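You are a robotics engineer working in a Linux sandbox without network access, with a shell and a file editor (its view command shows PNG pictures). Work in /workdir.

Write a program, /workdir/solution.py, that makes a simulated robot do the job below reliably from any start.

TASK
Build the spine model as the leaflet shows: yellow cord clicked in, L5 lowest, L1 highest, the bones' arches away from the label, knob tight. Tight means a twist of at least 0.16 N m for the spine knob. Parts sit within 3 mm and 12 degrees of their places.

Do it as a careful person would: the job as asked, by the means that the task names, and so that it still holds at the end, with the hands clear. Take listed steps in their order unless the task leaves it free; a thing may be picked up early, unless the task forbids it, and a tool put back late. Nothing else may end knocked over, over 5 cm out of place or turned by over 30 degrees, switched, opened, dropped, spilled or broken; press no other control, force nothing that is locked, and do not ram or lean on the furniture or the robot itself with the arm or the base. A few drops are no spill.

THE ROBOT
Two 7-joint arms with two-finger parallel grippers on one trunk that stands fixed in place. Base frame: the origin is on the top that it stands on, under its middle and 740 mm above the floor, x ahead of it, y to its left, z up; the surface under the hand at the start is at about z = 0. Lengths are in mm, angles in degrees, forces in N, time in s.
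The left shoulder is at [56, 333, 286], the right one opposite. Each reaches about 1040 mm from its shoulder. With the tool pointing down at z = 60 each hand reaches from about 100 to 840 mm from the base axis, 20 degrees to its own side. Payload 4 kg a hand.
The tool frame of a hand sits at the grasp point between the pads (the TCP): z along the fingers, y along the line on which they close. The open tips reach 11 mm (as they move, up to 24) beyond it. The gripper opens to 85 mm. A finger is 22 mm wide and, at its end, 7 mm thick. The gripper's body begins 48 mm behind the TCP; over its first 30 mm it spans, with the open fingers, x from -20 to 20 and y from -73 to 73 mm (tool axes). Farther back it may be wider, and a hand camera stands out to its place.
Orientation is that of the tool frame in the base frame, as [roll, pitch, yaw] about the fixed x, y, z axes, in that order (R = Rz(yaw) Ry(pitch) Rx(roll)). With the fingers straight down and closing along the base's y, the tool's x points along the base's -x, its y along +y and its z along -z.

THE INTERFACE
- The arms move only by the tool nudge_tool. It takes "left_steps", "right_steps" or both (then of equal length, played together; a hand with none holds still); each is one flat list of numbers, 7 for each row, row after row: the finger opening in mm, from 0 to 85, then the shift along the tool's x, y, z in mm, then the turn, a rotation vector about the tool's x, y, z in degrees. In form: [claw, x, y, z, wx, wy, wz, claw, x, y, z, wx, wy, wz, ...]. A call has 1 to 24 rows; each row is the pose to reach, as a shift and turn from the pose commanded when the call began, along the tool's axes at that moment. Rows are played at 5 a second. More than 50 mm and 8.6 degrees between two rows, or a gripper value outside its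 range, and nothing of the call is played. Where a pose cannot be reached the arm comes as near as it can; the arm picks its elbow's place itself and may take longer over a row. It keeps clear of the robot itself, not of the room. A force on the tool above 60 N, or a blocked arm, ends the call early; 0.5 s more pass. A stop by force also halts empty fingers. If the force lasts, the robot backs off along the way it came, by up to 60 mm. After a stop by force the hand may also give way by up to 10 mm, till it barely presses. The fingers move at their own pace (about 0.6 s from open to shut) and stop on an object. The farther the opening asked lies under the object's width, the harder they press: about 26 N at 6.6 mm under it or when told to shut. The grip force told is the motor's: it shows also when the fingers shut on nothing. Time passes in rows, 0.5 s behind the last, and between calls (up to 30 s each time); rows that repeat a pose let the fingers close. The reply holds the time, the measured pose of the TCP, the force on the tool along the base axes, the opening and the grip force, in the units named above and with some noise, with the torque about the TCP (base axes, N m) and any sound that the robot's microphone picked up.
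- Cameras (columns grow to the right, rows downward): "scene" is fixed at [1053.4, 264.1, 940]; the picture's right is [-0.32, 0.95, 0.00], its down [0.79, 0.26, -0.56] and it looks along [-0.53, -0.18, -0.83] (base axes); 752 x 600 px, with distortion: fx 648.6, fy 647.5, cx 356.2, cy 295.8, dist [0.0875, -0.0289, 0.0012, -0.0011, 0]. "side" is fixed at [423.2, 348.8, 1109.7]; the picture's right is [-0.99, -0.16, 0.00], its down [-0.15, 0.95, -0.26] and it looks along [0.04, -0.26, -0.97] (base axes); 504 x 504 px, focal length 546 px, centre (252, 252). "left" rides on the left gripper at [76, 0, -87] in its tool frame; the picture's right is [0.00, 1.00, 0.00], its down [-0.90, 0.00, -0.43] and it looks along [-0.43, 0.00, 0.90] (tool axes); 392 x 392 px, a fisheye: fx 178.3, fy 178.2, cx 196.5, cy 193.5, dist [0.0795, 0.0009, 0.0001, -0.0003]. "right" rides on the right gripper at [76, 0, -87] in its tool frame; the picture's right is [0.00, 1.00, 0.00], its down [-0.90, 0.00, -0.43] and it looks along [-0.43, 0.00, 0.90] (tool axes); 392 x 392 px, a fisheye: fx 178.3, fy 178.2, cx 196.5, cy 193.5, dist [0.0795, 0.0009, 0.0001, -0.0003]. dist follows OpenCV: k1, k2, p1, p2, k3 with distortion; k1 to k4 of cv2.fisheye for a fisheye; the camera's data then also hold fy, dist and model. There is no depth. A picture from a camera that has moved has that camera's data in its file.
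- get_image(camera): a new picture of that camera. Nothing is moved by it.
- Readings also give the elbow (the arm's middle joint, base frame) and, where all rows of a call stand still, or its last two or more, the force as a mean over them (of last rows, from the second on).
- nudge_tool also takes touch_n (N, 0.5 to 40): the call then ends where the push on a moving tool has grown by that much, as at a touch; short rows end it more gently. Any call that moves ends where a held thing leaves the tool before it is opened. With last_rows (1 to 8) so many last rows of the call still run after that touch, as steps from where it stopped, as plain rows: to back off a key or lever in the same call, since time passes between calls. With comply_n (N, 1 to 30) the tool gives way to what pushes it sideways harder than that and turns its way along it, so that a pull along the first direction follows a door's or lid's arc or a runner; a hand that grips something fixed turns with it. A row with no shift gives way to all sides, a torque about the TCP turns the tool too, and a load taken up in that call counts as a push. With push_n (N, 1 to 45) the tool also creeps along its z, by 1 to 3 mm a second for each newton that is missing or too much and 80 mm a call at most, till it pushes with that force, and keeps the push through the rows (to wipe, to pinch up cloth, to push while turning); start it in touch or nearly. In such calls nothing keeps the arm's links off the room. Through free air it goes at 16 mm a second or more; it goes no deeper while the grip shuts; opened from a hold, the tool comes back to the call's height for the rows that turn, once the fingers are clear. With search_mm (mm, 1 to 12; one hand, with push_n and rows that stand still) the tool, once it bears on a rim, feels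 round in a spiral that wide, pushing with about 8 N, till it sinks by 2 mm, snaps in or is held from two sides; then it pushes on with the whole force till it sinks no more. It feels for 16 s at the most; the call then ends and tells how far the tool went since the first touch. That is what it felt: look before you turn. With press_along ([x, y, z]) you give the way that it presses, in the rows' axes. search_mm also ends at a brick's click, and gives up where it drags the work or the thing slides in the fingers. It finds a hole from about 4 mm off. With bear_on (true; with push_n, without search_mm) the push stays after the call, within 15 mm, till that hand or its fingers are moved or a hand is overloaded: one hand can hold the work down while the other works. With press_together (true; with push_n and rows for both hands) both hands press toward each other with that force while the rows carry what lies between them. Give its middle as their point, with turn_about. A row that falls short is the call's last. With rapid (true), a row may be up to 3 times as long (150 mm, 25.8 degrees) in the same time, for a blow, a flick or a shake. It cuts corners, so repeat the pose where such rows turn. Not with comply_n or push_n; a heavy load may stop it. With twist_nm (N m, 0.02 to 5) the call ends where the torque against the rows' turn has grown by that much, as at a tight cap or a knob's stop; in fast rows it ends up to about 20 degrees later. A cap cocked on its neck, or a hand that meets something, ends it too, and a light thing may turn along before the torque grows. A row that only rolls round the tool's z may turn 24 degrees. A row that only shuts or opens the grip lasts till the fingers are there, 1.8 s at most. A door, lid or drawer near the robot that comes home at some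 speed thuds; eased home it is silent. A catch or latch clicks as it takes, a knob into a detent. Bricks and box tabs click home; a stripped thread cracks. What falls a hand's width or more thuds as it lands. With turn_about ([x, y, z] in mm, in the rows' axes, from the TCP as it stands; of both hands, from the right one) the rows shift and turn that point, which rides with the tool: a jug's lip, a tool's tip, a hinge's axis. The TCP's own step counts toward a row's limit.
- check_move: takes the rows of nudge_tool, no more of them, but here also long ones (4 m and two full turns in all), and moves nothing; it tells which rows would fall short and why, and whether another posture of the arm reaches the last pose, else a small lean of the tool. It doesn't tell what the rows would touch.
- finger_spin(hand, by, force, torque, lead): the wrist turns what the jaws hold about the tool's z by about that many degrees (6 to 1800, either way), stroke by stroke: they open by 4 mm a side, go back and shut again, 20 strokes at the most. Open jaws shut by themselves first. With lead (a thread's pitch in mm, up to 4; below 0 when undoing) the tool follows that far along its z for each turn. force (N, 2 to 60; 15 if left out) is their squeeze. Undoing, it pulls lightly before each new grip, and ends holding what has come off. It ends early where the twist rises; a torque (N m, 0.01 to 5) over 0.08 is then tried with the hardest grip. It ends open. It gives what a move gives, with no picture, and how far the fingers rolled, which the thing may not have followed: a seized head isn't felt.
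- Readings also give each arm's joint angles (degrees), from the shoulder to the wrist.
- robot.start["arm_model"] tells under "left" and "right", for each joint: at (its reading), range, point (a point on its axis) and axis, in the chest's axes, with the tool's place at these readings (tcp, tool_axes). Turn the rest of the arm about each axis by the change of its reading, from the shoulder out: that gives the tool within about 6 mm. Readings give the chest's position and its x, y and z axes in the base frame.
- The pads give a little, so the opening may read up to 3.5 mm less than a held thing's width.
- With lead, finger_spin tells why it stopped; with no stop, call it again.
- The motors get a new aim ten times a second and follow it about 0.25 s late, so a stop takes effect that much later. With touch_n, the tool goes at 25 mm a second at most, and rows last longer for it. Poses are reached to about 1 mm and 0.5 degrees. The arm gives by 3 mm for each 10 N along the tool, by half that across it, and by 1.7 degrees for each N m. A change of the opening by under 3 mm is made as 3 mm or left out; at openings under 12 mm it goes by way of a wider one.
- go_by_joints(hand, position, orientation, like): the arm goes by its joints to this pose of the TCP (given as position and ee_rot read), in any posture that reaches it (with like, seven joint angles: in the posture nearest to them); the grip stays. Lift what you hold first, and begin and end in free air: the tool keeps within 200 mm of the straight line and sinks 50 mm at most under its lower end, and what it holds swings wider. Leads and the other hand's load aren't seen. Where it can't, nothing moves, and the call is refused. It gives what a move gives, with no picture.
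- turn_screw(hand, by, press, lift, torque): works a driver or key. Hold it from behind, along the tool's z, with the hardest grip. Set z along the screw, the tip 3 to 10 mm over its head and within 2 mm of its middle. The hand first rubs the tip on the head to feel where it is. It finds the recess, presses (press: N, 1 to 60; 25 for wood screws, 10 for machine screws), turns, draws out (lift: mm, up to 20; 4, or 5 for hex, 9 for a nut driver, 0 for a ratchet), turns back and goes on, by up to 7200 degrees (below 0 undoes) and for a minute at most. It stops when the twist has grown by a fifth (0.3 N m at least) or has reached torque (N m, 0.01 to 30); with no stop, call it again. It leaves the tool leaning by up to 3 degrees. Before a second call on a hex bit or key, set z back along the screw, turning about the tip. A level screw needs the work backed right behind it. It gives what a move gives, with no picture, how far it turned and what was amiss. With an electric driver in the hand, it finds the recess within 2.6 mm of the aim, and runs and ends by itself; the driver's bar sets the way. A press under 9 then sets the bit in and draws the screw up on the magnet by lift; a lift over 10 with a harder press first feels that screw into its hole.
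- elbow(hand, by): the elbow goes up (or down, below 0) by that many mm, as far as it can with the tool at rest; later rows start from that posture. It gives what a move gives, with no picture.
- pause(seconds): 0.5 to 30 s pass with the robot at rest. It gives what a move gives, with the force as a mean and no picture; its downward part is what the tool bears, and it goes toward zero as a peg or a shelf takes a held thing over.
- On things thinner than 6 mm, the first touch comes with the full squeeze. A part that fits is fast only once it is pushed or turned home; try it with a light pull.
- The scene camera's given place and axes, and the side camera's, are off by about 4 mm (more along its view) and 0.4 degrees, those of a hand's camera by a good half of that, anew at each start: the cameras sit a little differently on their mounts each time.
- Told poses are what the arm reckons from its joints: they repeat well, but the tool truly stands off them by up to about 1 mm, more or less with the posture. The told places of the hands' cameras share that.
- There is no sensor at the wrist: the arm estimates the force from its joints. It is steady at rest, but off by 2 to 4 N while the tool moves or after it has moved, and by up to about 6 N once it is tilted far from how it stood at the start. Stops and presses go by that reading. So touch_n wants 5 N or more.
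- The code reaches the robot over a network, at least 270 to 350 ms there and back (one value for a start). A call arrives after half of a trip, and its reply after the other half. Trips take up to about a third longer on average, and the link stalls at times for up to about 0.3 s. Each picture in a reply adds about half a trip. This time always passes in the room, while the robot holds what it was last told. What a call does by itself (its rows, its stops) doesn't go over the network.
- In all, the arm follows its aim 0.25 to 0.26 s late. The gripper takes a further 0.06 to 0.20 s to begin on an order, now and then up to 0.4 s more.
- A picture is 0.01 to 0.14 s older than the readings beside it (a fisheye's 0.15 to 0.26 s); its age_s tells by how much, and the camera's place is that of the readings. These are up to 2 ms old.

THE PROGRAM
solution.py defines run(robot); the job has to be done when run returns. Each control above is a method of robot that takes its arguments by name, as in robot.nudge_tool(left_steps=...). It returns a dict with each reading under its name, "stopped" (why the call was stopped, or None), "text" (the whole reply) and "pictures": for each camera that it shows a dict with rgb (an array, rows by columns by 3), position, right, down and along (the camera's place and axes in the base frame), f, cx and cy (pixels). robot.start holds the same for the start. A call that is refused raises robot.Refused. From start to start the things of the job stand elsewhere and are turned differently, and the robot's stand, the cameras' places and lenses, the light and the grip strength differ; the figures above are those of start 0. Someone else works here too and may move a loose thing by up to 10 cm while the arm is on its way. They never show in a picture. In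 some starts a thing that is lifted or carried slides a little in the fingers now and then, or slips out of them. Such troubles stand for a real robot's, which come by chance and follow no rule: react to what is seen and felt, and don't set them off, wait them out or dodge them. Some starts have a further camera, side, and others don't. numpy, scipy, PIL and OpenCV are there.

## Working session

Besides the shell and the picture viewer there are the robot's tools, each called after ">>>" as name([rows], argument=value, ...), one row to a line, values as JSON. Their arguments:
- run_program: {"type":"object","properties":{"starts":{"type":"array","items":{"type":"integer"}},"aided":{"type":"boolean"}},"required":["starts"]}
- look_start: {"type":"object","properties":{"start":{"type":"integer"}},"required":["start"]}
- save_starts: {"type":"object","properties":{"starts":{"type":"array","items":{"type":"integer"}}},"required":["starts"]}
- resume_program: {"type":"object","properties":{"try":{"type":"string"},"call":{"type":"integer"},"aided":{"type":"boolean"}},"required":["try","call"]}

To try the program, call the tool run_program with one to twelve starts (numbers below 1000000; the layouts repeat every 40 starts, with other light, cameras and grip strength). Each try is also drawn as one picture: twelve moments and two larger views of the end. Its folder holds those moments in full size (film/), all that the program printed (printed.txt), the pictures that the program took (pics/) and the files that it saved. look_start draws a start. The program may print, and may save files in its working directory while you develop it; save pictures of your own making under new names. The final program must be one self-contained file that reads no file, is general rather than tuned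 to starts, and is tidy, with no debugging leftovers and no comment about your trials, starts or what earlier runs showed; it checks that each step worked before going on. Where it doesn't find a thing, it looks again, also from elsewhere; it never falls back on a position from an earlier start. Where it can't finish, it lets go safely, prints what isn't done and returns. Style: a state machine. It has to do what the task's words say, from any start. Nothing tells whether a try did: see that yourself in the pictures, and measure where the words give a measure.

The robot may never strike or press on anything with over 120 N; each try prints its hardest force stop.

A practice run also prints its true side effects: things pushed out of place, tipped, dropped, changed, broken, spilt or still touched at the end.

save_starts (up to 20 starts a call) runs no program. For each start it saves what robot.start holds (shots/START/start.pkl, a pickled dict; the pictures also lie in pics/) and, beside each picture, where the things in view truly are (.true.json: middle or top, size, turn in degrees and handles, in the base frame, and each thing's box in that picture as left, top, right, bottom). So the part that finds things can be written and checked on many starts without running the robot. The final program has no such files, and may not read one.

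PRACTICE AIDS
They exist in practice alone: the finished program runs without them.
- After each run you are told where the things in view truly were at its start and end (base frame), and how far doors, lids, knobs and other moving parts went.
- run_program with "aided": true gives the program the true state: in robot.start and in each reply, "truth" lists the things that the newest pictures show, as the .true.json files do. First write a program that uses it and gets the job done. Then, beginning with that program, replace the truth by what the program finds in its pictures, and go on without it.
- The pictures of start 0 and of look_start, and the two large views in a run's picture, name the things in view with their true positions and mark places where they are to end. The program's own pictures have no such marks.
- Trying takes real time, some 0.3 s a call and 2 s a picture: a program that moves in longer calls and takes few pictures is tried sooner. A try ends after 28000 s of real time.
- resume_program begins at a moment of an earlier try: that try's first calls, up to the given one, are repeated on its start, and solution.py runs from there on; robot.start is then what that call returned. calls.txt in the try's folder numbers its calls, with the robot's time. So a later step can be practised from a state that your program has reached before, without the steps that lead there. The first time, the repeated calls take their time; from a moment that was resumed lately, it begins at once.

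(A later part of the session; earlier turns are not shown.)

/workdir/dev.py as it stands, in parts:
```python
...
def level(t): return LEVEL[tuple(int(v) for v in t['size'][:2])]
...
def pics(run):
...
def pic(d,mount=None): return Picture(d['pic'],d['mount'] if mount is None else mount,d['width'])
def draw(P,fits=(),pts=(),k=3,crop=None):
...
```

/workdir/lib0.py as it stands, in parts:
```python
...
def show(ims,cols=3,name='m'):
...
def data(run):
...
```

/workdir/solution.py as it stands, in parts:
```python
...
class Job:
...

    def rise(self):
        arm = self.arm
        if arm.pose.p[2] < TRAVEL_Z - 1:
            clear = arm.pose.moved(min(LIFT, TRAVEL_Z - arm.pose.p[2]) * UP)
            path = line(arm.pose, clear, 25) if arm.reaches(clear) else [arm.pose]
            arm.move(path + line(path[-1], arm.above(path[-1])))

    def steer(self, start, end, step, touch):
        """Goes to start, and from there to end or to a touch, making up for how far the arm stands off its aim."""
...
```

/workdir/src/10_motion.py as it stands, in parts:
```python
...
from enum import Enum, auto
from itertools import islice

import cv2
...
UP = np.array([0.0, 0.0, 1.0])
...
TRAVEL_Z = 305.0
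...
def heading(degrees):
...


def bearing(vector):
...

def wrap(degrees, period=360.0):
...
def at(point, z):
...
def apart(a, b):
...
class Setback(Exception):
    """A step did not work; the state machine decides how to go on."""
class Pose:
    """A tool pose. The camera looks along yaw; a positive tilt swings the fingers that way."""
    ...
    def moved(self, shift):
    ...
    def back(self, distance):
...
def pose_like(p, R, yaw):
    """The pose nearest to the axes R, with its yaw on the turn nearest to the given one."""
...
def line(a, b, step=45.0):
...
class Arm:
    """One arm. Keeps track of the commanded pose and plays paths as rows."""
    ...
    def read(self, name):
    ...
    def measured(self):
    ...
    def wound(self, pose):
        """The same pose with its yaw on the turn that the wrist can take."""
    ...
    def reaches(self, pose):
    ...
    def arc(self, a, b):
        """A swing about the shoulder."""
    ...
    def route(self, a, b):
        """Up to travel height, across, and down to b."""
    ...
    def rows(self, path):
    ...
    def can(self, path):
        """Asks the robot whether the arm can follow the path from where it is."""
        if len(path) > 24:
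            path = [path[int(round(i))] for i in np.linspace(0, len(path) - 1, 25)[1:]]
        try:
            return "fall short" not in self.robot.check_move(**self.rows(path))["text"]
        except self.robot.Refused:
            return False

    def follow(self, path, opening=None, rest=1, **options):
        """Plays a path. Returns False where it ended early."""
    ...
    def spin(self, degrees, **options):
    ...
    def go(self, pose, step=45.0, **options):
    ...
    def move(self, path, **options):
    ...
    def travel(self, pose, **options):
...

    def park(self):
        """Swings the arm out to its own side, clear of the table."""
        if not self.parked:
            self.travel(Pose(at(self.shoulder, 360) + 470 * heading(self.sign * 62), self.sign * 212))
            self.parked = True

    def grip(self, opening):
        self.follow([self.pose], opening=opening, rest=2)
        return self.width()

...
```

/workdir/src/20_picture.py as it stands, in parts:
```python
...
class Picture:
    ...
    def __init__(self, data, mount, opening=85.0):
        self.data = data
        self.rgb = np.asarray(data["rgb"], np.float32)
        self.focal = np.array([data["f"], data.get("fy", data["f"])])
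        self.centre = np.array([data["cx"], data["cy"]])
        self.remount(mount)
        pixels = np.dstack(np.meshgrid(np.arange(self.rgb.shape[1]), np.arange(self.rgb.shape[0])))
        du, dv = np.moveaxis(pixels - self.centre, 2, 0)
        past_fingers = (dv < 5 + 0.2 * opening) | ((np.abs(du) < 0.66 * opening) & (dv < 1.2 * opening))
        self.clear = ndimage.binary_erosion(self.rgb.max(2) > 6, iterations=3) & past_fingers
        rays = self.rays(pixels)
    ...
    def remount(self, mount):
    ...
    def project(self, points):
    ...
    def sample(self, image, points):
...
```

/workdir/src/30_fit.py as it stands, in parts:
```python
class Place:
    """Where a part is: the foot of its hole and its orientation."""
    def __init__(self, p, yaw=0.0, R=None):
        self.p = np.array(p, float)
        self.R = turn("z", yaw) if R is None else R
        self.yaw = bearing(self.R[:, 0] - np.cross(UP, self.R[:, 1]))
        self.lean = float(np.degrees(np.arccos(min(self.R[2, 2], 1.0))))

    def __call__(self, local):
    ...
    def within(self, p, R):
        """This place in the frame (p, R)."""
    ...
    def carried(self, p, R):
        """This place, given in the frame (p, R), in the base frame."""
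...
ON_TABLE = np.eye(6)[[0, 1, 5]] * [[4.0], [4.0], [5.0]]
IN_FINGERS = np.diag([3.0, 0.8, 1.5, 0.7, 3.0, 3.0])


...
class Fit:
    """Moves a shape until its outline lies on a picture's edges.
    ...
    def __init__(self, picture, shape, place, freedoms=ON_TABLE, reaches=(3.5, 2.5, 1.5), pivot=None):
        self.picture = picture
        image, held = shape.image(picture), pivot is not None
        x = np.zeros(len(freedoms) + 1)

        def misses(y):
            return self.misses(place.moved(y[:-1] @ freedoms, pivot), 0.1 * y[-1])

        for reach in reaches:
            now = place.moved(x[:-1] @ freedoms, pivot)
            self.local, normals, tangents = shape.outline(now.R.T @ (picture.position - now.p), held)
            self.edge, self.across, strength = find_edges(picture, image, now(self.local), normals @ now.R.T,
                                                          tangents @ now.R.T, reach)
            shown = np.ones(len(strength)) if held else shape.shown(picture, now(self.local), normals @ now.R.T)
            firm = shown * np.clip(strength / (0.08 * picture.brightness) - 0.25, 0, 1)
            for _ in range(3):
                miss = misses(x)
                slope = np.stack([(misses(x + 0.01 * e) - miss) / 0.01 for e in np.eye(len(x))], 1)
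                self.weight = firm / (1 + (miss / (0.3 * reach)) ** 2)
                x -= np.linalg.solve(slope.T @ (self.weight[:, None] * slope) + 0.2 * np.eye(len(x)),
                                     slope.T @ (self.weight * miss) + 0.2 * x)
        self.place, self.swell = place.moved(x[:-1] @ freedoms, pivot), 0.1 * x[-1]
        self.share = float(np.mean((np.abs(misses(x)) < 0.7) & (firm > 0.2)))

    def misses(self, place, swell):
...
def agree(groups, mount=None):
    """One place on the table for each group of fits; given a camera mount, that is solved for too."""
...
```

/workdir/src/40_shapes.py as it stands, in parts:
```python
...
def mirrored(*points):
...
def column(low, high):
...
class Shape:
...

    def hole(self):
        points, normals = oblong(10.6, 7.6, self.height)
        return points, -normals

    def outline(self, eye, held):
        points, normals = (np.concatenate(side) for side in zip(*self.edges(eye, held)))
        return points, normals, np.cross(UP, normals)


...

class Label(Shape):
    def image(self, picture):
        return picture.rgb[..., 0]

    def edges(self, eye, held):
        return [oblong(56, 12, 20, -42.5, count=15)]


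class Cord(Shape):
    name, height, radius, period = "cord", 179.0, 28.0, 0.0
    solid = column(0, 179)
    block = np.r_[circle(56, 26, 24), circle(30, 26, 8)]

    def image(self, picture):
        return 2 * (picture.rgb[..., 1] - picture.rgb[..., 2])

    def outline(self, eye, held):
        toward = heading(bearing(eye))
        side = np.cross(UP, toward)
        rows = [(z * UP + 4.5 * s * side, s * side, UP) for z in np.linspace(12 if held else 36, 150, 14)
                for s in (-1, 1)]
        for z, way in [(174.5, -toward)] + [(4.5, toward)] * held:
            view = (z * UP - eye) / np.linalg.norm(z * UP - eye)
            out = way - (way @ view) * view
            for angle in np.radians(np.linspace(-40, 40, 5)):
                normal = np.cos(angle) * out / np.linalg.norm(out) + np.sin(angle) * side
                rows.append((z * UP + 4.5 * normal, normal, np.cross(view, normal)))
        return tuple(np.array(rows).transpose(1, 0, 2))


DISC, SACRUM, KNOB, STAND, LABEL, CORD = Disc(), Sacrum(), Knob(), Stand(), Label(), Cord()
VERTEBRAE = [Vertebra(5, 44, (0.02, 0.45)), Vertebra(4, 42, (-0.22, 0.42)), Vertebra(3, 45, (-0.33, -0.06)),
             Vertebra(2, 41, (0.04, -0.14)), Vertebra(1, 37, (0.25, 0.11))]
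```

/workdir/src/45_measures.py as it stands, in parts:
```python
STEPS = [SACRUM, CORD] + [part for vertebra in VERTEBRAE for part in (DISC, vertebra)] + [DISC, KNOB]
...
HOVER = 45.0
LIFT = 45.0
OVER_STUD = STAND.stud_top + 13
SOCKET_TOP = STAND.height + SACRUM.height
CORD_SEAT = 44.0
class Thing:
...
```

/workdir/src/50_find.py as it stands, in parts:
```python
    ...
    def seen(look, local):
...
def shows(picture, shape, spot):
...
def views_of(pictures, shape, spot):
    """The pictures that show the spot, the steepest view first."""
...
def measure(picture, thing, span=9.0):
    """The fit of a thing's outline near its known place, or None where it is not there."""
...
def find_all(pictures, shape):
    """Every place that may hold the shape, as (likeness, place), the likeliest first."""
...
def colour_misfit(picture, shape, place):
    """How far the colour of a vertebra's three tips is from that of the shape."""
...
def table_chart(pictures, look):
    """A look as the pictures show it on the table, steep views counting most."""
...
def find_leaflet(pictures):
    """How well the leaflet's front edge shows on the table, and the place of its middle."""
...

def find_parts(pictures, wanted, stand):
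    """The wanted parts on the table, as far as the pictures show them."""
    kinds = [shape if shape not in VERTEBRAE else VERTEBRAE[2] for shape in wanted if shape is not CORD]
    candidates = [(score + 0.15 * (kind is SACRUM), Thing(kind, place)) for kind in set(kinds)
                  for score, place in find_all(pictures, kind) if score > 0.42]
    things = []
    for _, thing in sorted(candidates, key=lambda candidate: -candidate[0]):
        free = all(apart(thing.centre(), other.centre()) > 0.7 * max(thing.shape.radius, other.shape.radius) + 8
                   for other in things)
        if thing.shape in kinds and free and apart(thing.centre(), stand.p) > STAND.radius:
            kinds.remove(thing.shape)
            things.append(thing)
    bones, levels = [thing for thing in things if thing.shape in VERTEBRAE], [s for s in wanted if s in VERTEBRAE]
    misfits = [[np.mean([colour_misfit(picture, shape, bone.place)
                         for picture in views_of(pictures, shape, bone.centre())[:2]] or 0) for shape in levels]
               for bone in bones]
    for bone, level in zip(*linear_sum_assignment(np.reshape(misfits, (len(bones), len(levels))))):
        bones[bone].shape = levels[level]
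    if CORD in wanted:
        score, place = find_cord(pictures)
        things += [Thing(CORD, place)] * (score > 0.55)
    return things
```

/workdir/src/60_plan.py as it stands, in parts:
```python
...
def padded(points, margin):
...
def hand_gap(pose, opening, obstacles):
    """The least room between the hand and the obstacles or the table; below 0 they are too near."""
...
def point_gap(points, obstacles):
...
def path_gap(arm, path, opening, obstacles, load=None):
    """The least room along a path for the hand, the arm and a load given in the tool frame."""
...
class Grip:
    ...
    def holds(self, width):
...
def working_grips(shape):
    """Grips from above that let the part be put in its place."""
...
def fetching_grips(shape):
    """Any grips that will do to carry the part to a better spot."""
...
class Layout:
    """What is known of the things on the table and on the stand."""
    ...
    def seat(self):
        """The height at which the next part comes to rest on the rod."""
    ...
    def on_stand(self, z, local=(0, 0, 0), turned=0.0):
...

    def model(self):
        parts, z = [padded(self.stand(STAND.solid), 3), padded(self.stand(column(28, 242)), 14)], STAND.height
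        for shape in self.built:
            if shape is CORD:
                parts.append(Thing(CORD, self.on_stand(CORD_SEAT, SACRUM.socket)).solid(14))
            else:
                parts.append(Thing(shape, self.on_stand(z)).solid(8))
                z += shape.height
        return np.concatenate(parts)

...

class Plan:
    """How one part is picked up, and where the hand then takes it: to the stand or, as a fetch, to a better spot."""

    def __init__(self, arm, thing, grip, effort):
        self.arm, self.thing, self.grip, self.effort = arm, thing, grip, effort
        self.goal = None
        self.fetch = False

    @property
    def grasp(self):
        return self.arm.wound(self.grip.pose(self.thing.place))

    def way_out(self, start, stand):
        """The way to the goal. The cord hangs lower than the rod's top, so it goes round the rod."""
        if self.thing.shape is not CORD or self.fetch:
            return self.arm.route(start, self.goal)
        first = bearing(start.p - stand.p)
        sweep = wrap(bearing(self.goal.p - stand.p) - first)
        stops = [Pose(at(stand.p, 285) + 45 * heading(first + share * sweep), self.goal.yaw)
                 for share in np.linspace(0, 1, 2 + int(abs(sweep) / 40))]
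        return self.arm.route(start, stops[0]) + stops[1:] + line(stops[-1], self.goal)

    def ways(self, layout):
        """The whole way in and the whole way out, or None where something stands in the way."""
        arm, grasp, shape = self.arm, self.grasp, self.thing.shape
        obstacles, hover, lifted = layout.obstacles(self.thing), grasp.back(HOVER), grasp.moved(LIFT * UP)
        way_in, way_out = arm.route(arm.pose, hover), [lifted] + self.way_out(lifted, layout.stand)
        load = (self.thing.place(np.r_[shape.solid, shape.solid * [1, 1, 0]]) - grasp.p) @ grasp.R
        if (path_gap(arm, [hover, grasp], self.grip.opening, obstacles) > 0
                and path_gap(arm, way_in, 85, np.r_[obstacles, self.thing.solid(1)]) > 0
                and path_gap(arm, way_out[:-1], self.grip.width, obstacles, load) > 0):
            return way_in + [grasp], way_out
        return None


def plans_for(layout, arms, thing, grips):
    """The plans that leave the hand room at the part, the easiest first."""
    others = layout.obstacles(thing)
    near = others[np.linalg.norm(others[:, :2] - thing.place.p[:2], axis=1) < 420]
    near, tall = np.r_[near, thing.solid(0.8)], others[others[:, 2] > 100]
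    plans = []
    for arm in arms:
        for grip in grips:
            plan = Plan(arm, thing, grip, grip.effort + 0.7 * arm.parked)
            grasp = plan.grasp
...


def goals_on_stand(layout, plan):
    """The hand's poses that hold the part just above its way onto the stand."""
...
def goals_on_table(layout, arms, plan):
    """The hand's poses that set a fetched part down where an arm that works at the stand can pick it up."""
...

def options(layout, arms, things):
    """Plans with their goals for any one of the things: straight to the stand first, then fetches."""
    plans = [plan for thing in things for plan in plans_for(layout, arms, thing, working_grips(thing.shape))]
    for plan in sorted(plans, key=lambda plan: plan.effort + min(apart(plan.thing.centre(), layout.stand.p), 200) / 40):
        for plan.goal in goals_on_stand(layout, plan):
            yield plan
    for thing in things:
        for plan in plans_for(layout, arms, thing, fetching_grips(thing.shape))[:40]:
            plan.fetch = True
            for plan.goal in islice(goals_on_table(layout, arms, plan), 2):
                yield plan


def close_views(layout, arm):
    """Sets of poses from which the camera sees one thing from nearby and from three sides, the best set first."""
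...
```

```bash
cd /workdir; python - <<'E'
s=open('src/30_fit.py').read()
s=s.replace('''            shown = np.ones(len(strength)) if held else shape.shown(picture, now(self.local), normals @ now.R.T)
''','''            points = now(self.local)
            shown = shape.off_pads(picture, points) if held else shape.shown(picture, points, normals @ now.R.T)
''')
s=s.replace('''        self.share = float(np.mean((np.abs(misses(x)) < 0.7) & (firm > 0.2)))''','''        self.share = float(np.sum((np.abs(misses(x)) < 0.7) & (firm > 0.2)) / (shown.sum() if held else len(shown)))''')
s=s.replace('''        self.lean = float(np.degrees(np.arccos(min(self.R[2, 2], 1.0))))
''','''        self.lean = float(np.degrees(np.arccos(np.clip(self.R[2, 2], -1, 1))))
''')
open('src/30_fit.py','w').write(s)
s=open('src/40_shapes.py').read()
s=s.replace('''    def hole(self):''','''    def off_pads(self, picture, points):
        """Which points of a held outline lie clear of the pads, whose shade shifts the edge."""
        return np.abs((points - picture.data["position"]) @ picture.data["right"]) < 0.41 * picture.opening

    def hole(self):''')
s=s.replace('''    def outline(self, eye, held):
        toward''','''    def off_pads(self, picture, points):
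        return points[:, 2] < points[:, 2].min() + 135

    def outline(self, eye, held):
        toward''')
s=s.replace("-42.5","-43")
open('src/40_shapes.py','w').write(s)
s=open('src/20_picture.py').read()
s=s.replace("        self.data = data\n","        self.data, self.opening = data, opening\n")
open('src/20_picture.py','w').write(s)
E
cat > /tmp/a.py <<'E'
from dev import *
D=pics('016_start0')
np.set_printoptions(precision=2,suppress=True,linewidth=200)
for i,d in enumerate(D):
    if d['state'] not in('thread','plug_in') or D[i-1]['state']=='thread': continue
    P=pic(d); p,R=d['pose']; held=d['hold'].carried(p,R); out=f"{i} {d['arm'][0]} {d['shape'].name:6}"
    for name,w in (('flat',[3,1,0.01,0.01,0.01,3]),('tilt',[3,1,0.01,0.01,3,3]),('free',[3,1,3,0.3,5,3])):
        if d['shape'] is CORD: w[0]=0.5; w[3]=0.5
        F=np.diag(w); F=np.c_[F[:,:3]@R.T,F[:,3:]@R.T]
        f=Fit(P,d['shape'],held,F,(4,2.5,1.5),pivot=p+14*R[:,2])
        h=f.place.within(p,R); m=f.misses(f.place,f.swell)
        out+=f" | {name} {(h.p-d['hold'].p).round(1)} {Rotation.from_matrix(h.R@d['hold'].R.T).as_rotvec(degrees=True)[1:].round(1)} {f.swell:.2f} {f.share:.2f}"
    print(out)
E
python - < /tmp/a.py 2>&1 | sed 's/np.float64//g'
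```

```text
22 l sacrum | flat [-0.2 -0.2 -0. ] [-0.  -0.6] 0.03 0.78 | tilt [-0.6 -0.2  0. ] [-0.7 -0.6] 0.03 0.78 | free [ 1.4 -0.2 -1.6] [ 0.2 -0.5] 0.01 0.78
26 l cord   | flat [-0.7 -0.5 -0. ] [-0.  -0.1] -0.17 1.00 | tilt [-1.3 -0.5 -0. ] [-0.4 -0. ] -0.14 1.00 | free [-1.6 -0.5  1.1] [-0.5 -0. ] -0.14 1.00
30 l disc   | flat [-0.6  0.2  0. ] [0.  1.5] -0.06 0.90 | tilt [-0.5  0.2  0. ] [0.9 1.2] -0.04 0.90 | free [-1.4  0.2  1.2] [-0.1  0.9] 0.00 0.92
37 l L5     | flat [-0.  -0.2  0. ] [ 0.  -0.3] 0.00 0.97 | tilt [ 0.1 -0.2  0. ] [ 0.4 -0.3] 0.01 0.97 | free [ 0.7 -0.3 -0.5] [ 0.8 -0.4] 0.02 0.97
48 l disc   | flat [-0.4  0.2  0. ] [0.  0.6] -0.06 0.94 | tilt [-0.3  0.2  0. ] [1.6 0.5] -0.01 0.98 | free [-1.1  0.2  1.1] [0.5 0.4] 0.01 0.96
52 l L4     | flat [-0.  -0.1  0. ] [0.  0.1] -0.00 0.97 | tilt [ 0.1 -0.1 -0. ] [0.6 0.1] 0.01 0.97 | free [ 0.7 -0.1 -0.5] [0.9 0.1] 0.01 0.97
59 l disc   | flat [-0.6  0.5  0. ] [ 0.  -0.6] -0.11 0.85 | tilt [-0.5  0.4  0. ] [ 2.1 -0.7] -0.03 0.87 | free [-0.5  0.4  0. ] [ 2.3 -0.8] -0.02 0.88
73 l L3     | flat [-0.7 -0.1 -0. ] [0.  1.1] 0.01 0.95 | tilt [-0.4 -0.1  0. ] [0.9 1.1] -0.04 0.95 | free [-0.1 -0.1 -0.7] [0.2 1. ] -0.04 1.00
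77 l disc   | flat [-0.8  0.2  0. ] [0.  0.7] -0.13 0.85 | tilt [-0.7  0.2 -0. ] [0.9 0.3] -0.11 0.88 | free [-1.6  0.2  1.1] [-0.  -0.1] -0.10 0.92
100 r L2     | flat [-0.7  0.1 -0. ] [ 0.  -1.3] -0.08 1.00 | tilt [-0.6  0.1  0. ] [ 0.4 -1.3] -0.11 1.00 | free [-0.7  0.1  0.4] [ 0.8 -1.3] -0.12 1.00
115 r L2     | flat [0.9 0.2 0. ] [-0.  -0.4] -0.09 0.98 | tilt [0.8 0.2 0. ] [-0.6 -0.2] -0.06 0.98 | free [0.3 0.2 0.9] [ 0.1 -0.2] -0.06 0.98
```

```bash
cd /workdir; cat > /tmp/a.py <<'E'
from dev import *
D=pics('016_start0')
np.set_printoptions(precision=2,suppress=True,linewidth=200)
ims=[]
for i,d in enumerate(D):
    if d['state']!='check': continue
    P=pic(d); L=Layout(); L.built=STEPS[:d['built']]; L.stand=d['stand']; sh=d['shape']
    z=L.seat(); c=P.project(L.on_stand(130).p).round().astype(int)
    pts=[]
    if sh in VERTEBRAE:
        sc=[-colour_misfit(P,sh,L.on_stand(z+dz)) for dz in range(-33,60,6)]; pts=[L.on_stand(z)(sh.tips)]
    elif sh is CORD: sc=[]
    else:
        sc=[P.sample(P.looks[sh.probes[0][0]],L.on_stand(z+dz)(sh.probes[0][2])).mean() for dz in range(-33,60,6)]; pts=[L.on_stand(z)(sh.probes[0][2])]
    print(i,sh.name,np.array(sc))
    ims.append(draw(P,[],pts,k=3,crop=(c[0]-50,c[1]-60,c[0]+50,c[1]+75)))
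show(ims,5)
E
python - < /tmp/a.py 2>&1 | sed 's/np.float64//g'
```

```text
23 sacrum [1.   1.   1.   1.   0.99 0.98 0.98 0.97 0.88 0.72 0.68 0.63 0.58 0.55 0.49 0.43]
27 cord []
32 disc [0.81 0.9  0.93 0.91 0.91 0.92 0.91 0.89 0.76 0.59 0.45 0.34 0.28 0.2  0.16 0.05]
45 L5 [ 0.07  0.14  0.24  0.35  0.41  0.42  0.4   0.4   0.39  0.29  0.19  0.16  0.14  0.09  0.02 -0.03]
49 disc [0.76 0.81 0.89 0.9  0.9  0.9  0.9  0.89 0.74 0.49 0.38 0.3  0.22 0.16 0.05 0.  ]
56 L4 [ 0.2   0.27  0.32  0.37  0.38  0.38  0.37  0.39  0.36  0.3   0.25  0.19  0.11  0.   -0.08 -0.11]
61 disc [0.74 0.83 0.9  0.91 0.92 0.92 0.91 0.9  0.69 0.44 0.33 0.28 0.19 0.06 0.   0.  ]
74 L3 [-0.1  -0.12 -0.1   0.06  0.21  0.22  0.2   0.08 -0.14 -0.15 -0.11 -0.1  -0.12 -0.17 -0.16 -0.15]
78 disc [0.73 0.83 0.85 0.88 0.89 0.89 0.89 0.8  0.48 0.34 0.28 0.17 0.02 0.   0.   0.  ]
```

View /workdir/v/m.png

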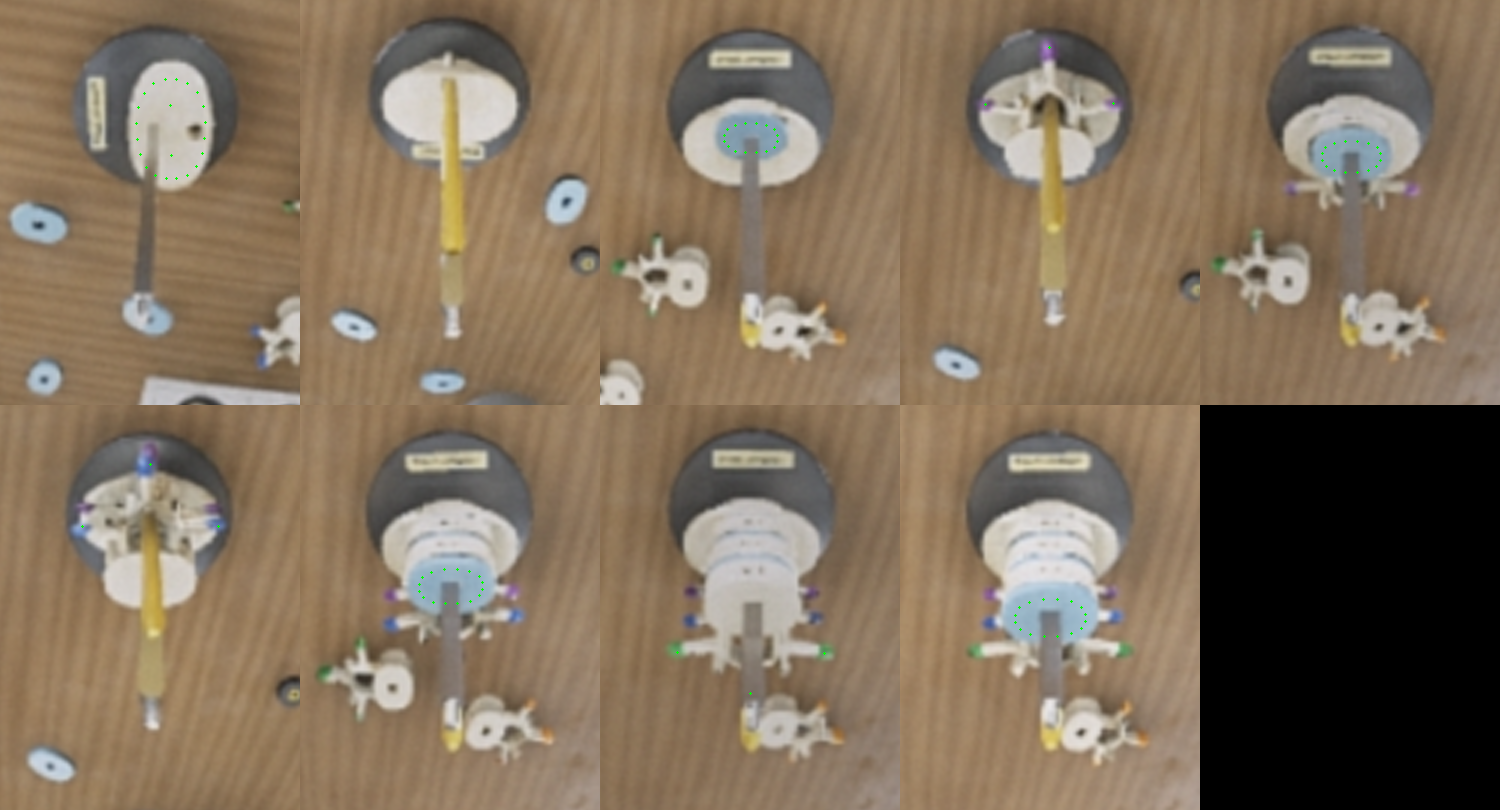

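```bash
cd /workdir; python - <<'E'
s=open('src/60_plan.py').read()
i=s.index('class Plan:'); j=s.index('def plans_for')
s=s[:i]+'''class Plan:
    """How one part is picked up, and where the hand then takes it: to the stand or, as a fetch, to a better spot."""

    def __init__(self, arm, thing, grip, effort):
        self.arm, self.thing, self.grip, self.effort = arm, thing, grip, effort
        self.fetch = False
        self.way_out = None

    @property
    def grasp(self):
        return self.arm.wound(self.grip.pose(self.thing.place))

    def way_in(self, layout):
        """The way to the grasp, or None where something stands in it."""
        grasp, obstacles = self.grasp, layout.obstacles(self.thing)
        hover = grasp.back(HOVER)
        way = self.arm.route(self.arm.pose, hover)
        clear = (path_gap(self.arm, [hover, grasp], self.grip.opening, obstacles) > 0
                 and path_gap(self.arm, way, 85, np.r_[obstacles, self.thing.solid(1)]) > 0)
        return way + [grasp] if clear else None

    def ways_out(self, layout, arms, start):
        """Clear ways for the held part, the best first."""
        grasp, shape, obstacles = self.grasp, self.thing.shape, layout.obstacles(self.thing)
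        load = (self.thing.place(np.r_[shape.solid, shape.solid * [1, 1, 0]]) - grasp.p) @ grasp.R
        for goal in islice(goals_on_table(layout, arms, self), 3) if self.fetch else goals_on_stand(layout, self):
            ways = ([start] + way for way in self.ways_to(goal, start, layout.stand))
            yield from islice((way for way in ways if path_gap(self.arm, way if self.fetch else way[:-1],
                                                               self.grip.width, obstacles, load) > 0), 2)

    def ways_to(self, goal, start, stand):
        """A part is carried low and raised only beside the stand. The cord hangs too low to pass over the rod."""
        arm, side = self.arm, bearing(start.p - stand.p)
        if self.fetch:
            goal = goal.moved(LIFT * UP)
            yield arm.arc(start, goal)
        elif self.thing.shape is CORD:
            sweep = wrap(bearing(goal.p - stand.p) - side)
            stops = [Pose(at(stand.p, 285) + 45 * heading(side + share * sweep), goal.yaw)
                     for share in np.linspace(0, 1, 2 + int(abs(sweep) / 40))]
            yield arm.route(start, stops[0]) + stops[1:] + line(stops[-1], goal)
        else:
            for reach, turned in product((125, 160, 200), (0, 35, -35, 70, -70)):
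                spot = at(stand.p, start.p[2]) + reach * heading(side + turned)
                stop = Pose(spot, bearing(spot - arm.shoulder) + arm.sign * arm.roll(goal))
                if reach < apart(start.p, stand.p) and arm.reaches(stop):
                    yield arm.arc(start, stop) + arm.route(stop, goal)
        yield arm.route(start, goal)


'''+s[j:]
i=s.index('def options'); j=s.index('def close_views')
s=s[:i]+'''def options(layout, arms, things):
    """Plans for any one of the things: first those that go straight to the stand, then fetches."""
    plans = [plan for thing in things for plan in plans_for(layout, arms, thing, working_grips(thing.shape))]
    plans.sort(key=lambda plan: plan.effort + min(apart(plan.thing.centre(), layout.stand.p), 200) / 40)
    yield from (plan for plan in plans if goals_on_stand(layout, plan))
    for thing in things:
        for plan in plans_for(layout, arms, thing, fetching_grips(thing.shape))[:40]:
            plan.fetch = True
            yield plan


'''+s[j:]
open('src/60_plan.py','w').write(s)

s=open('src/10_motion.py').read()
s=s.replace("import islice\n","import islice, product\n")
s=s.replace('''        try:
            return "fall short" not in self.robot.check_move(**self.rows(path))["text"]
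        except self.robot.Refused:
            return False
''','''        try:
            verdict = self.robot.check_move(**self.rows(path))["text"]
        except self.robot.Refused as refusal:
            verdict = f"would fall short: {refusal}"
        if "fall short" in verdict: note('  cannot', len(path), verdict[:260])  # DEV
        return "fall short" not in verdict
''')
s=s.replace("self.follow([self.pose], opening=opening, rest=2)","self.follow([self.pose], opening=opening)")
open('src/10_motion.py','w').write(s)

s=open('src/30_fit.py').read()
s=s.replace('''IN_FINGERS = np.diag([3.0, 0.8, 1.5, 0.7, 3.0, 3.0])
''','''AS_GRIPPED = np.diag([2.0, 0.8, 0.01, 0.01, 0.01, 3.0])
AS_SLID = np.diag([3.0, 0.8, 3.0, 0.3, 6.0, 3.0])
AS_SWUNG = np.diag([0.5, 0.8, 0.01, 0.5, 4.0, 0.01])
''')
open('src/30_fit.py','w').write(s)

s=open('src/40_shapes.py').read()
s=s.replace('''class Label(Shape):
''','''class Label(Shape):
    face = np.array([(x, y, 20.0) for x in range(-24, 25, 8) for y in (-46, -40)])
    around = np.r_[mirrored((5, -54, 20), (14, -53, 20), (33, -42, 20), (8, -32, 20), (22, -32, 20))]

''')
open('src/40_shapes.py','w').write(s)

s=open('src/50_find.py').read()
s=s.replace('''def find_parts(''','''def measure_stand(picture, place):
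    """The stand's place near the given one, or None, and whether the label has confirmed it."""
    base = measure(picture, Thing(STAND, place))
    if base is None:
        return None, False
    label = Fit(picture, LABEL, base.place, np.r_[ON_TABLE[2:], [[*base.place.R[:, 1], 0, 0, 0]]])
    note('stand', base.place.p, base.share, label.place.p, label.place.yaw, label.share)  # DEV
    return (label.place, True) if label.share > 0.75 else (base.place, False)


def find_stand(pictures, known=None):
    """The stand's place, wherever it is and however it is turned, or None."""
    seeds = [place for score, place in find_all(pictures, STAND)[:2] if score > 0.25]
    for seed in [known] * (known is not None) + seeds:
        for picture in views_of(pictures, STAND, seed.p):
            place, _ = measure_stand(picture, seed)
            if place is not None:
                turned = max((Place(place.p, yaw) for yaw in range(0, 360, 3)), key=lambda q:
                             picture.sample(picture.looks["cream"], q(LABEL.face)).mean()
                             + picture.sample(picture.looks["dark"], q(LABEL.around)).mean())
                place, confirmed = measure_stand(picture, turned)
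                if confirmed:
                    return place
    return None


def is_seated(picture, shape, place):
    """Whether the picture shows the part at its place on the stand."""
    look, _, points = shape.probes[0]
    score = picture.sample(picture.looks[look], place(points)).mean()
    note('seated', shape.name, score, -colour_misfit(picture, shape, place) if shape in VERTEBRAE else '')  # DEV
    return score > 0.55 and (shape not in VERTEBRAE or colour_misfit(picture, shape, place) < 0)


def find_parts(''')
open('src/50_find.py','w').write(s)
s=open('src/40_shapes.py').read()
s=s.replace('''    solid = column(0, 179)
''','''    probes = [("yellow", 1.0, column(40, 170))]
    solid = column(0, 179)
''')
open('src/40_shapes.py','w').write(s)

s=open('src/60_plan.py').read()
s=s.replace('''    def model(self):
        parts, z = [padded(self.stand(STAND.solid), 3), padded(self.stand(column(28, 242)), 14)], STAND.height
''','''    def next_place(self):
        """Where the next part is to end."""
        if STEPS[len(self.built)] is CORD:
            return self.on_stand(CORD_SEAT, SACRUM.socket)
        return self.on_stand(self.seat())

    def model(self):
        parts, z = [padded(self.stand(STAND.solid), 3), padded(self.stand(column(28, 242)), 14)], STAND.height
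''')
open('src/60_plan.py','w').write(s)
E
cat > src/70_job.py <<'E'


SURVEY_POSES = [Pose([240, -120, 330], 180), Pose([290, 170, 330], 180), Pose([500, 40, 330], 180),
                Pose([650, 100, 305], 165, -25), Pose([420, -50, 330], 90)]
FURTHER_POSES = [Pose([330, -60, 330], 0), Pose([400, 230, 330], 0), Pose([430, 220, 330], 270),
                 Pose([660, 250, 320], 180, -30), Pose([560, -30, 330], 140, -20)]
OFFSETS = [(0, 0), (0, 0), (0, 1), (0, -1), (1.8, 0), (-1.8, 0), (0, 2), (0, -2), (2, 1.3), (-2, -1.3), (2, -1.3), (-2, 1.3)]
WIGGLES = [(0, 0, 0), (0, 0.8, 0), (0, -0.8, 0), (0, 0, 4), (0, 0, -4), (1.2, 0, 0), (-1.2, 0, 0)]
LOWEST_HAND = 198.0
TWIST = 0.25
PATIENCE = 8


class State(Enum):
    SURVEY = auto()
    CHOOSE = auto()
    CALIBRATE = auto()
    APPROACH = auto()
    PICK = auto()
    CARRY = auto()
    SET_DOWN = auto()
    THREAD = auto()
    PLUG_IN = auto()
    TIGHTEN = auto()
    CHECK = auto()
    RECOVER = auto()
    GIVE_UP = auto()
    FINISH = auto()
    END = auto()


class Job:
    """The state machine. Each state is the method of its name, which returns the next state."""

    def __init__(self, robot):
        self.robot = robot
        self.arms = [Arm(robot, "left"), Arm(robot, "right")]
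        self.arm = self.arms[0]
        self.layout = Layout()
        self.plan = None
        self.hold = None
        self.setbacks = self.choices = 0
        self.reviewed = False

    def run(self):
        state = State.SURVEY
        while state is not State.END:
            try:
                state = getattr(self, state.name.lower())()
            except (Setback, self.robot.Refused) as setback:
                print(f"Setback in {state.name.lower()}: {setback}.")
                self.setbacks += 1
                if state in (State.GIVE_UP, State.FINISH):
                    state = State.FINISH if state is State.GIVE_UP else State.END
                else:
                    state = State.RECOVER if self.setbacks <= PATIENCE else State.GIVE_UP

    # States

    def survey(self):
        """Looks over the whole table, and from further places while something is missing."""
        layout, arm = self.layout, self.use(self.arms[0])
        wanted, pictures, stand = STEPS[len(layout.built):], [], None
        for pose in SURVEY_POSES + FURTHER_POSES:
            arm.travel(arm.wound(pose), opening=85)
            pictures.append(arm.look())
            if len(pictures) >= len(SURVEY_POSES):
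                stand = stand or find_stand(pictures, layout.stand)
                layout.loose = find_parts(pictures, wanted, stand) if stand else []
                if stand and len(layout.loose) == len(wanted):
                    break
        if stand is None:
            raise Setback("the stand and its label are not to be seen")
        score, leaflet = find_leaflet(pictures)
        layout.stand, layout.leaflet = stand, leaflet if score > 0.55 else layout.leaflet
        layout.block = next((thing.place for thing in layout.loose if thing.shape is CORD), layout.block)
        layout.bare = ndimage.binary_erosion(table_chart(pictures, "wood") > 0.6, iterations=14)
        note('survey', len(pictures), layout.stand.p, layout.stand.yaw, 'leaflet', score, leaflet.p, leaflet.yaw, [(t.shape.name, t.centre()[:2]) for t in layout.loose])  # DEV
        return State.CHOOSE

    def choose(self):
        """Takes the leaflet's next part, and finds an arm, a grip and a way for it."""
        layout = self.layout
        if len(layout.built) == len(STEPS):
            return State.FINISH
        shape = STEPS[len(layout.built)]
        things = [thing for thing in layout.loose if thing.shape is shape]
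        self.choices += 1
        if self.choices > 2 * PATIENCE:
            raise Setback(f"no headway with the {shape.name}")
        self.arm.rise()
        for plan in options(layout, self.arms, things):
            way_in = plan.way_in(layout)
            if way_in and self.use(plan.arm).can(way_in):
                for plan.way_out in plan.ways_out(layout, self.arms, plan.grasp.moved(LIFT * UP)):
                    if plan.arm.can(way_in + plan.way_out):
                        self.plan = plan
                        note('plan', shape.name, plan.arm.name, 'fetch' * plan.fetch, plan.grip.point, plan.grip.yaw, plan.grip.tilt, plan.grasp.p, plan.arm.roll(plan.grasp), plan.way_out[-1].p, plan.arm.roll(plan.way_out[-1]), sum(q.p[2] > 290 for q in plan.way_out), len(plan.way_out))  # DEV
                        return State.APPROACH if plan.arm.calibrated else State.CALIBRATE
            note('  rejected', shape.name, plan.arm.name, plan.fetch, plan.grip.yaw, plan.grip.tilt, bool(way_in), plan.arm.roll(plan.grasp))  # DEV
        raise Setback(f"the {shape.name} is {'out of reach' if things else 'not to be seen'}")

    def calibrate(self):
        """Finds how the camera sits on the hand, from pictures of the same things from several sides."""
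        layout, arm, pictures = self.layout, self.arm, []
        poses = next((poses for poses in close_views(layout, arm) if arm.can(arm.route(arm.pose, poses[0]) + poses)), [])
        if poses:
            arm.travel(arm.above(poses[0]), opening=85)
            pictures.append(arm.look())
            if not self.undisturbed(pictures[0], poses[0].p):
                return State.SURVEY
            for pose in poses + [arm.above(poses[-1])]:
                arm.move(line(arm.pose, pose))
                pictures.append(arm.look())
        for roll in (30, 150, 270):
            pose = arm.above(Pose(layout.stand.p, bearing(layout.stand.p - arm.shoulder) + arm.sign * roll))
            if arm.can(arm.route(arm.pose, pose)):
                arm.travel(pose, opening=85)
                pictures.append(arm.look())
        stand = Thing(STAND, layout.stand)
        arm.mount = find_mount(pictures, [stand] + [thing for thing in layout.loose if thing.shape is not CORD], arm.mount)
        arm.calibrated, layout.stand = True, stand.place
        return State.CHOOSE

    def approach(self):
        """Goes to the part, looking on the way whether all is still where it was."""
        plan, arm, thing = self.plan, self.arm, self.plan.thing
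        hover = plan.grasp.back(HOVER)
        arm.travel(arm.above(hover), opening=85)
        if not self.undisturbed(arm.look(), thing.centre()):
            return State.SURVEY
        arm.move(line(arm.pose, hover))
        picture = arm.look()
        fit = measure(picture, thing)
        if fit is None:
            raise Setback(f"the {thing.shape.name} is not where it was")
        if thing.shape in VERTEBRAE:
            levels = [shape for shape in VERTEBRAE if shape not in self.layout.built]
            if min(levels, key=lambda shape: colour_misfit(picture, shape, fit.place)) is not thing.shape:
                raise Setback(f"this is not the {thing.shape.name}")
        shift = apart(fit.place.p, thing.place.p)
        turned = wrap(fit.place.yaw - thing.place.yaw, thing.shape.period) if thing.shape.period else 0.0
        note('near', thing.shape.name, fit.place.p - thing.place.p, turned, fit.share)  # DEV
        thing.place = Place(fit.place.p, thing.place.yaw + turned)
        clear = hand_gap(plan.grasp, plan.grip.opening, self.layout.obstacles(thing)) > -2
        return State.PICK if clear and shift < 8 and abs(turned) < 10 and abs(plan.grasp.yaw - hover.yaw) < 20 else State.CHOOSE

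    def pick(self):
        """Closes on the part and lifts it."""
        plan, arm, thing = self.plan, self.arm, self.plan.thing
        grasp = plan.grasp
        above = grasp.back(HOVER - 2)
        arm.follow(line(arm.pose, above, 5) + [above] + line(above, grasp, 5), opening=plan.grip.opening, touch_n=9)
        if np.linalg.norm(arm.measured()[0] - grasp.p) > 3:
            raise Setback(f"the hand met something at the {thing.shape.name}")
        width = arm.grip(0)
        note('grip', thing.shape.name, width, arm.measured()[0] - grasp.p)  # DEV
        if not plan.grip.holds(width):
            raise Setback(f"the grip on the {thing.shape.name} is {width:.1f} mm wide")
        self.hold = thing.place.within(*arm.measured())
        self.hold.p[1] = thing.place.within(grasp.p, grasp.R).p[1]
        self.bring(line(arm.pose, grasp.moved(LIFT * UP), 15))
        return State.CARRY

    def carry(self):
        plan = self.plan
        self.bring(line(self.arm.pose, plan.way_out[1]) + plan.way_out[2:])
        if plan.fetch:
            return State.SET_DOWN
        return State.PLUG_IN if plan.thing.shape is CORD else State.THREAD

    def set_down(self):
        """Puts the held part on the table."""
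        plan, arm = self.plan, self.arm
        arm.go(arm.pose.moved((0.5 - LIFT) * UP), step=5, touch_n=8)
        self.check_grip()
        place = self.held()
        self.let_go(plan.grip.opening)
        plan.thing.place = Place(at(place.p, 0), place.yaw)
        arm.move(line(arm.pose, arm.pose.back(HOVER)))
        note('down', place.p, place.yaw)  # DEV
        return State.CHOOSE

    def thread(self):
        """Brings the part's hole over the stud and lowers it, trying a little aside where it lands on the stud."""
        arm, shape = self.arm, self.plan.thing.shape
        for x, y in OFFSETS:
            self.sight()
            stand, yaw = self.layout.stand, self.held().yaw
            target = Place(stand([x, y, 0]), yaw - (wrap(yaw - stand.yaw, shape.period) if shape.period else 0.0))
            self.bring(line(arm.pose, self.aim(target, OVER_STUD - 5), 15))
            foot = self.lower(target, STAND.stud_top - 10, step=2, touch=7)
            note('stud', shape.name, (x, y), stand.R.T @ (self.held().p - stand.p), arm.read('force'))  # DEV
            if foot > STAND.stud_top - 2.5:
                self.hold.p[2] += foot - STAND.stud_top
            elif shape is KNOB:
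                return State.TIGHTEN
            elif self.slide_on(target):
                self.let_go(self.plan.grip.width + 10)
                return State.CHECK
            self.raise_to(OVER_STUD)
        raise Setback(f"the {shape.name} does not go onto the rod")

    def plug_in(self):
        """Pushes the cord into the sacrum's socket until it snaps in."""
        layout, arm = self.layout, self.arm
        for x, y in OFFSETS:
            beside = layout.stand(SACRUM.socket + [18, 6, 0])
            self.bring(line(arm.pose, arm.pose.moved(at(beside - self.held().p, 0)), 20))
            sacrum = Fit(self.sight(), SACRUM, layout.on_stand(STAND.height), ON_TABLE * [[0.2], [0.2], [0.5]])
            target = Place(sacrum.place(SACRUM.socket + [x, y, 0]), self.held().yaw)
            note('socket', target.p - layout.stand(SACRUM.socket), sacrum.share, wrap(sacrum.place.yaw - layout.stand.yaw))  # DEV
            self.bring(line(arm.pose, self.aim(target, SOCKET_TOP + 10), 15))
            foot = self.lower(target, CORD_SEAT - 2, step=2, touch=8)
            note('cord', (x, y), self.held().p - at(target.p, 0), arm.read('force'))  # DEV
            if foot < SOCKET_TOP - 5:
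                arm.go(arm.pose.moved(-14 * UP), step=1, touch_n=24)
                note('push', self.held().p - at(target.p, 0), arm.read('force'))  # DEV
                if "snap" in arm.reply["text"]:
                    self.let_go(30)
                    return State.CHECK
            self.raise_to(SOCKET_TOP + 16)
        raise Setback("the cord does not snap in")

    def tighten(self):
        """Spins the knob down the stud until the twist is reached twice running."""
        arm, tight = self.arm, False
        self.hold = None
        for _ in range(8):
            reply = arm.spin(40 if tight else 1800, lead=1, torque=TWIST, force=15)
            note('spin', reply.get('fingers rolled'), reply['stopped'], arm.measured()[0], arm.read('ft_torque'))  # DEV
            reached = "twist" in (reply["stopped"] or "")
            if tight and reached:
                return State.CHECK
            tight = reached
        raise Setback("the knob does not get tight")

    def check(self):
        """Looks whether the part has come to rest in its place."""
        layout, arm, thing = self.layout, self.arm, self.plan.thing
        arm.rise()
        for turned in (0, 70, 70):
            yaw = arm.pose.yaw + arm.sign * turned * (1 if arm.roll(arm.pose) < 150 else -1)
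            arm.travel(arm.above(Pose(layout.stand.p - 50 * heading(yaw), yaw)), opening=85)
            if is_seated(arm.look(), thing.shape, layout.next_place()):
                layout.loose.remove(thing)
                layout.built.append(thing.shape)
                self.setbacks, self.choices, self.reviewed = 0, 0, False
                return State.CHOOSE
        raise Setback(f"the {thing.shape.name} is not in its place")

    def recover(self):
        """Gets the hand free, setting down what it still holds, and starts over with a fresh look."""
        if self.find_room():
            return State.CARRY
        return State.SURVEY

    def give_up(self):
        if self.find_room():
            self.carry()
            self.set_down()
        return State.FINISH

    def finish(self):
        left = ", ".join(shape.name for shape in STEPS[len(self.layout.built):])
        print(f"Not done: {left}." if left else "The spine model is built.")
        self.arm.rise()
        self.arm.park()
        return State.END

    # Moving and holding

    def use(self, arm):
        """Gives the table to this arm."""
        for other in self.arms:
            if other is not arm:
                other.park()
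        self.arm = arm
        return arm

    def held(self):
        return self.hold.carried(*self.arm.measured())

    def aim(self, target, z):
        """The tool pose that has the held part upright over the target, with its foot at z."""
        pose = pose_like(np.zeros(3), target.R @ self.hold.R.T, self.arm.pose.yaw)
        return pose.moved(at(target.p, z) - pose.R @ self.hold.p)

    def bring(self, path):
        arrived = self.arm.follow(path)
        self.check_grip()
        if not arrived:
            raise Setback(f"the {self.plan.thing.shape.name} did not get where it was sent")

    def lower(self, target, z, step, touch):
        """Lowers the held part until its foot is at z or it touches. Returns the foot's height."""
        foot = self.held().p[2]
        self.arm.follow(line(self.arm.pose, self.aim(target, foot), step)
                        + line(self.aim(target, foot), self.aim(target, z), step), touch_n=touch)
        self.check_grip()
        return self.held().p[2]

    def raise_to(self, z):
        self.bring(line(self.arm.pose, self.arm.pose.moved((z - self.held().p[2]) * UP), 8))

    def slide_on(self, target):
        """Takes a part that is on the stud down the rod as far as the hand can go, with a wiggle where it catches."""
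        depth = max(self.layout.seat() + 0.5, LOWEST_HAND - self.arm.measured()[0][2] + self.held().p[2])
        for x, y, turned in WIGGLES:
            foot = self.lower(Place(target([x, y, 0]), target.yaw + turned), depth, step=4, touch=10)
            note('rod', (x, y, turned), target.R.T @ (self.held().p - target.p), depth, self.arm.read('force'))  # DEV
            if foot < max(depth + 2, STAND.shoulder - 8):
                return True
            self.raise_to(foot + 4)
        return False

    def check_grip(self):
        if not self.plan.grip.holds(self.arm.width()) or "left the tool" in self.arm.reply["text"]:
            self.hold = None
            raise Setback(f"the {self.plan.thing.shape.name} has slipped from the fingers")

    def let_go(self, opening):
        self.arm.grip(opening)
        self.hold = None

    def find_room(self):
        """Raises the hand. Where it holds a part, plans a way to a free spot for it and returns True."""
        arm, plan = self.arm, self.plan
        if self.hold is None:
            if arm.opening == 0 and arm.width() > 1:
                arm.grip(min(arm.width() + 10, 85))
            arm.rise()
            return False
        arm.rise()
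        self.check_grip()
        plan.fetch = True
        for plan.way_out in plan.ways_out(self.layout, self.arms, arm.pose):
            if arm.can(plan.way_out):
                return True
        plan.way_out = [arm.pose] + arm.route(arm.pose, plan.grasp.moved(LIFT * UP))
        return True

    # Looking

    def sight(self):
        """Measures the stand, and how the part lies in the fingers, in one picture."""
        arm, layout, shape = self.arm, self.layout, self.plan.thing.shape
        picture = arm.look()
        stand, confirmed = measure_stand(picture, layout.stand)
        if stand is None:
            raise Setback("the stand is not where it was")
        if confirmed or apart(stand.p, layout.stand.p) > 1.5:
            layout.stand = stand
        p, R = arm.measured()
        self.hold = measure_hold(picture, shape, self.held(), p, R)
        return picture

    def undisturbed(self, picture, spot):
        """Whether the tall things, and all things near the spot, are still where they were seen."""
        layout = self.layout
        for thing in [] if self.reviewed else layout.loose + [Thing(STAND, layout.stand)]:
            centre, tall = thing.centre(), layout.obstacles(thing)
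            if apart(centre, spot) < (330 if thing.shape in (STAND, CORD) else 200) and shows(picture, thing.shape, centre):
                hidden = point_gap(np.linspace(centre, picture.position, 30), tall[tall[:, 2] > 60]) < 12
                if (thing.shape is STAND or not hidden) and measure(picture, thing) is None:
                    print(f"The {thing.shape.name} seems to have been moved.")
                    note('MOVED', thing.shape.name, centre)  # DEV
                    self.reviewed = True
                    return False
        return True


def run(robot):
    Job(robot).run()
E
python - <<'E'
s=open('/workdir/src/50_find.py').read()
s=s.replace('''def is_seated(''','''def measure_hold(picture, shape, place, p, R):
    """The place of a held part in the tool frame (p, R). It counts as level unless it has plainly slid."""
    def fitted(freedoms, start):
        return Fit(picture, shape, start, np.c_[freedoms[:, :3] @ R.T, freedoms[:, 3:] @ R.T], (6, 4, 2.5, 1.5), pivot)

    pivot = p + 14 * R[:, 2]
    freedoms = AS_SWUNG if shape is CORD else AS_SLID
    fit = fitted(freedoms, place)
    if fit.share < 0.6:
        starts = [place.moved(np.r_[R @ [x, 0, z], tilt * R[:, 1]], pivot)
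                  for x, z, tilt in product((-4, 0, 4), (0, 5), (-14, -5, 5, 14))]
        fit = max([fit] + [fitted(freedoms, start) for start in starts], key=lambda fit: fit.share)
    before, after = place.within(p, R), fit.place.within(p, R)
    tilt = Rotation.from_matrix(after.R @ before.R.T).as_rotvec(degrees=True)[1]
    note('held', shape.name, fit.share, after.p - before.p, Rotation.from_matrix(after.R @ before.R.T).as_rotvec(degrees=True))  # DEV
    if shape is not CORD and abs(tilt) < 2.6 and abs(after.p[2] - before.p[2]) < 2.6:
        fit = max(fitted(AS_GRIPPED, place), fit, key=lambda f: f.share - 0.2 * (f is fit))
    return fit.place.within(p, R)


def find_mount(pictures, things, mount):
    """The camera mount with which the pictures agree on where the things are. Corrects their places too."""
    for _ in range(2):
        fits = {thing: list(filter(None, (measure(picture, thing)
                                          for picture in views_of(pictures, thing.shape, thing.centre()))))
                for thing in things}
        things = sorted((thing for thing in things if len(fits[thing]) > 1), key=lambda thing: -len(fits[thing]))[:7]
        if len(things) < 2:
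            raise Setback("too little is in view to check the camera")
        places, mount, scatter = agree([fits[thing] for thing in things], mount)
        for thing, place in zip(things, places):
            thing.place = Place(place.p, thing.place.yaw if thing.shape is STAND else place.yaw)
        for picture in pictures:
            picture.remount(mount)
    note('mount', mount, scatter, [(t.shape.name, len(fits[t])) for t in things])  # DEV
    if scatter > 0.5:
        raise Setback("the camera's pictures do not agree")
    return mount


def is_seated(''')
open('/workdir/src/50_find.py','w').write(s)
s=open('/workdir/src/10_motion.py').read()
s=s.replace('''    def park(self):''','''    def rise(self):
        """Goes up to travel height, straight up at first."""
        if self.pose.p[2] < TRAVEL_Z - 1:
            clear = self.pose.level(min(self.pose.p[2] + 90, TRAVEL_Z))
            clear = clear if self.reaches(clear) else self.pose
            self.move(line(self.pose, clear, 30) + line(clear, self.above(clear)))

    def park(self):''')
open('/workdir/src/10_motion.py','w').write(s)
E
python build.py; cat > /tmp/a.py <<'E'
from dev import *
import time
D=pics('016_start0')
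def note(*a): pass
for idx in (range(0,5),range(15,20),range(81,86),range(130,135)):
    Ps=[pic(D[i]) for i in idx]; t=time.time()
    for known in (None,):
        st=find_stand(Ps,known); print(st and (st.p.round(1),round(st.yaw,1)),round(time.time()-t,1))
for i in (26,30,37,73):
    d=D[i]; h=measure_hold(pic(d),d['shape'],d['hold'].carried(*d['pose']),*d['pose']); print((h.p-d['hold'].p).round(2))
E
python - < /tmp/a.py
```

```text
1581 lines
(array([379.3, 123. ,   0. ]), -81.0) 1.4
(array([428. , 126.7,   0. ]), -82.1) 1.3
(array([428.3, 125.9,   0. ]), -83.0) 1.5
(array([428.2, 126. ,   0. ]), -82.5) 1.4
[-1.27 -0.51 -0.  ]
[-0.58  0.18  0.  ]
[-0.   -0.25  0.  ]
[-0.71 -0.08 -0.  ]
```

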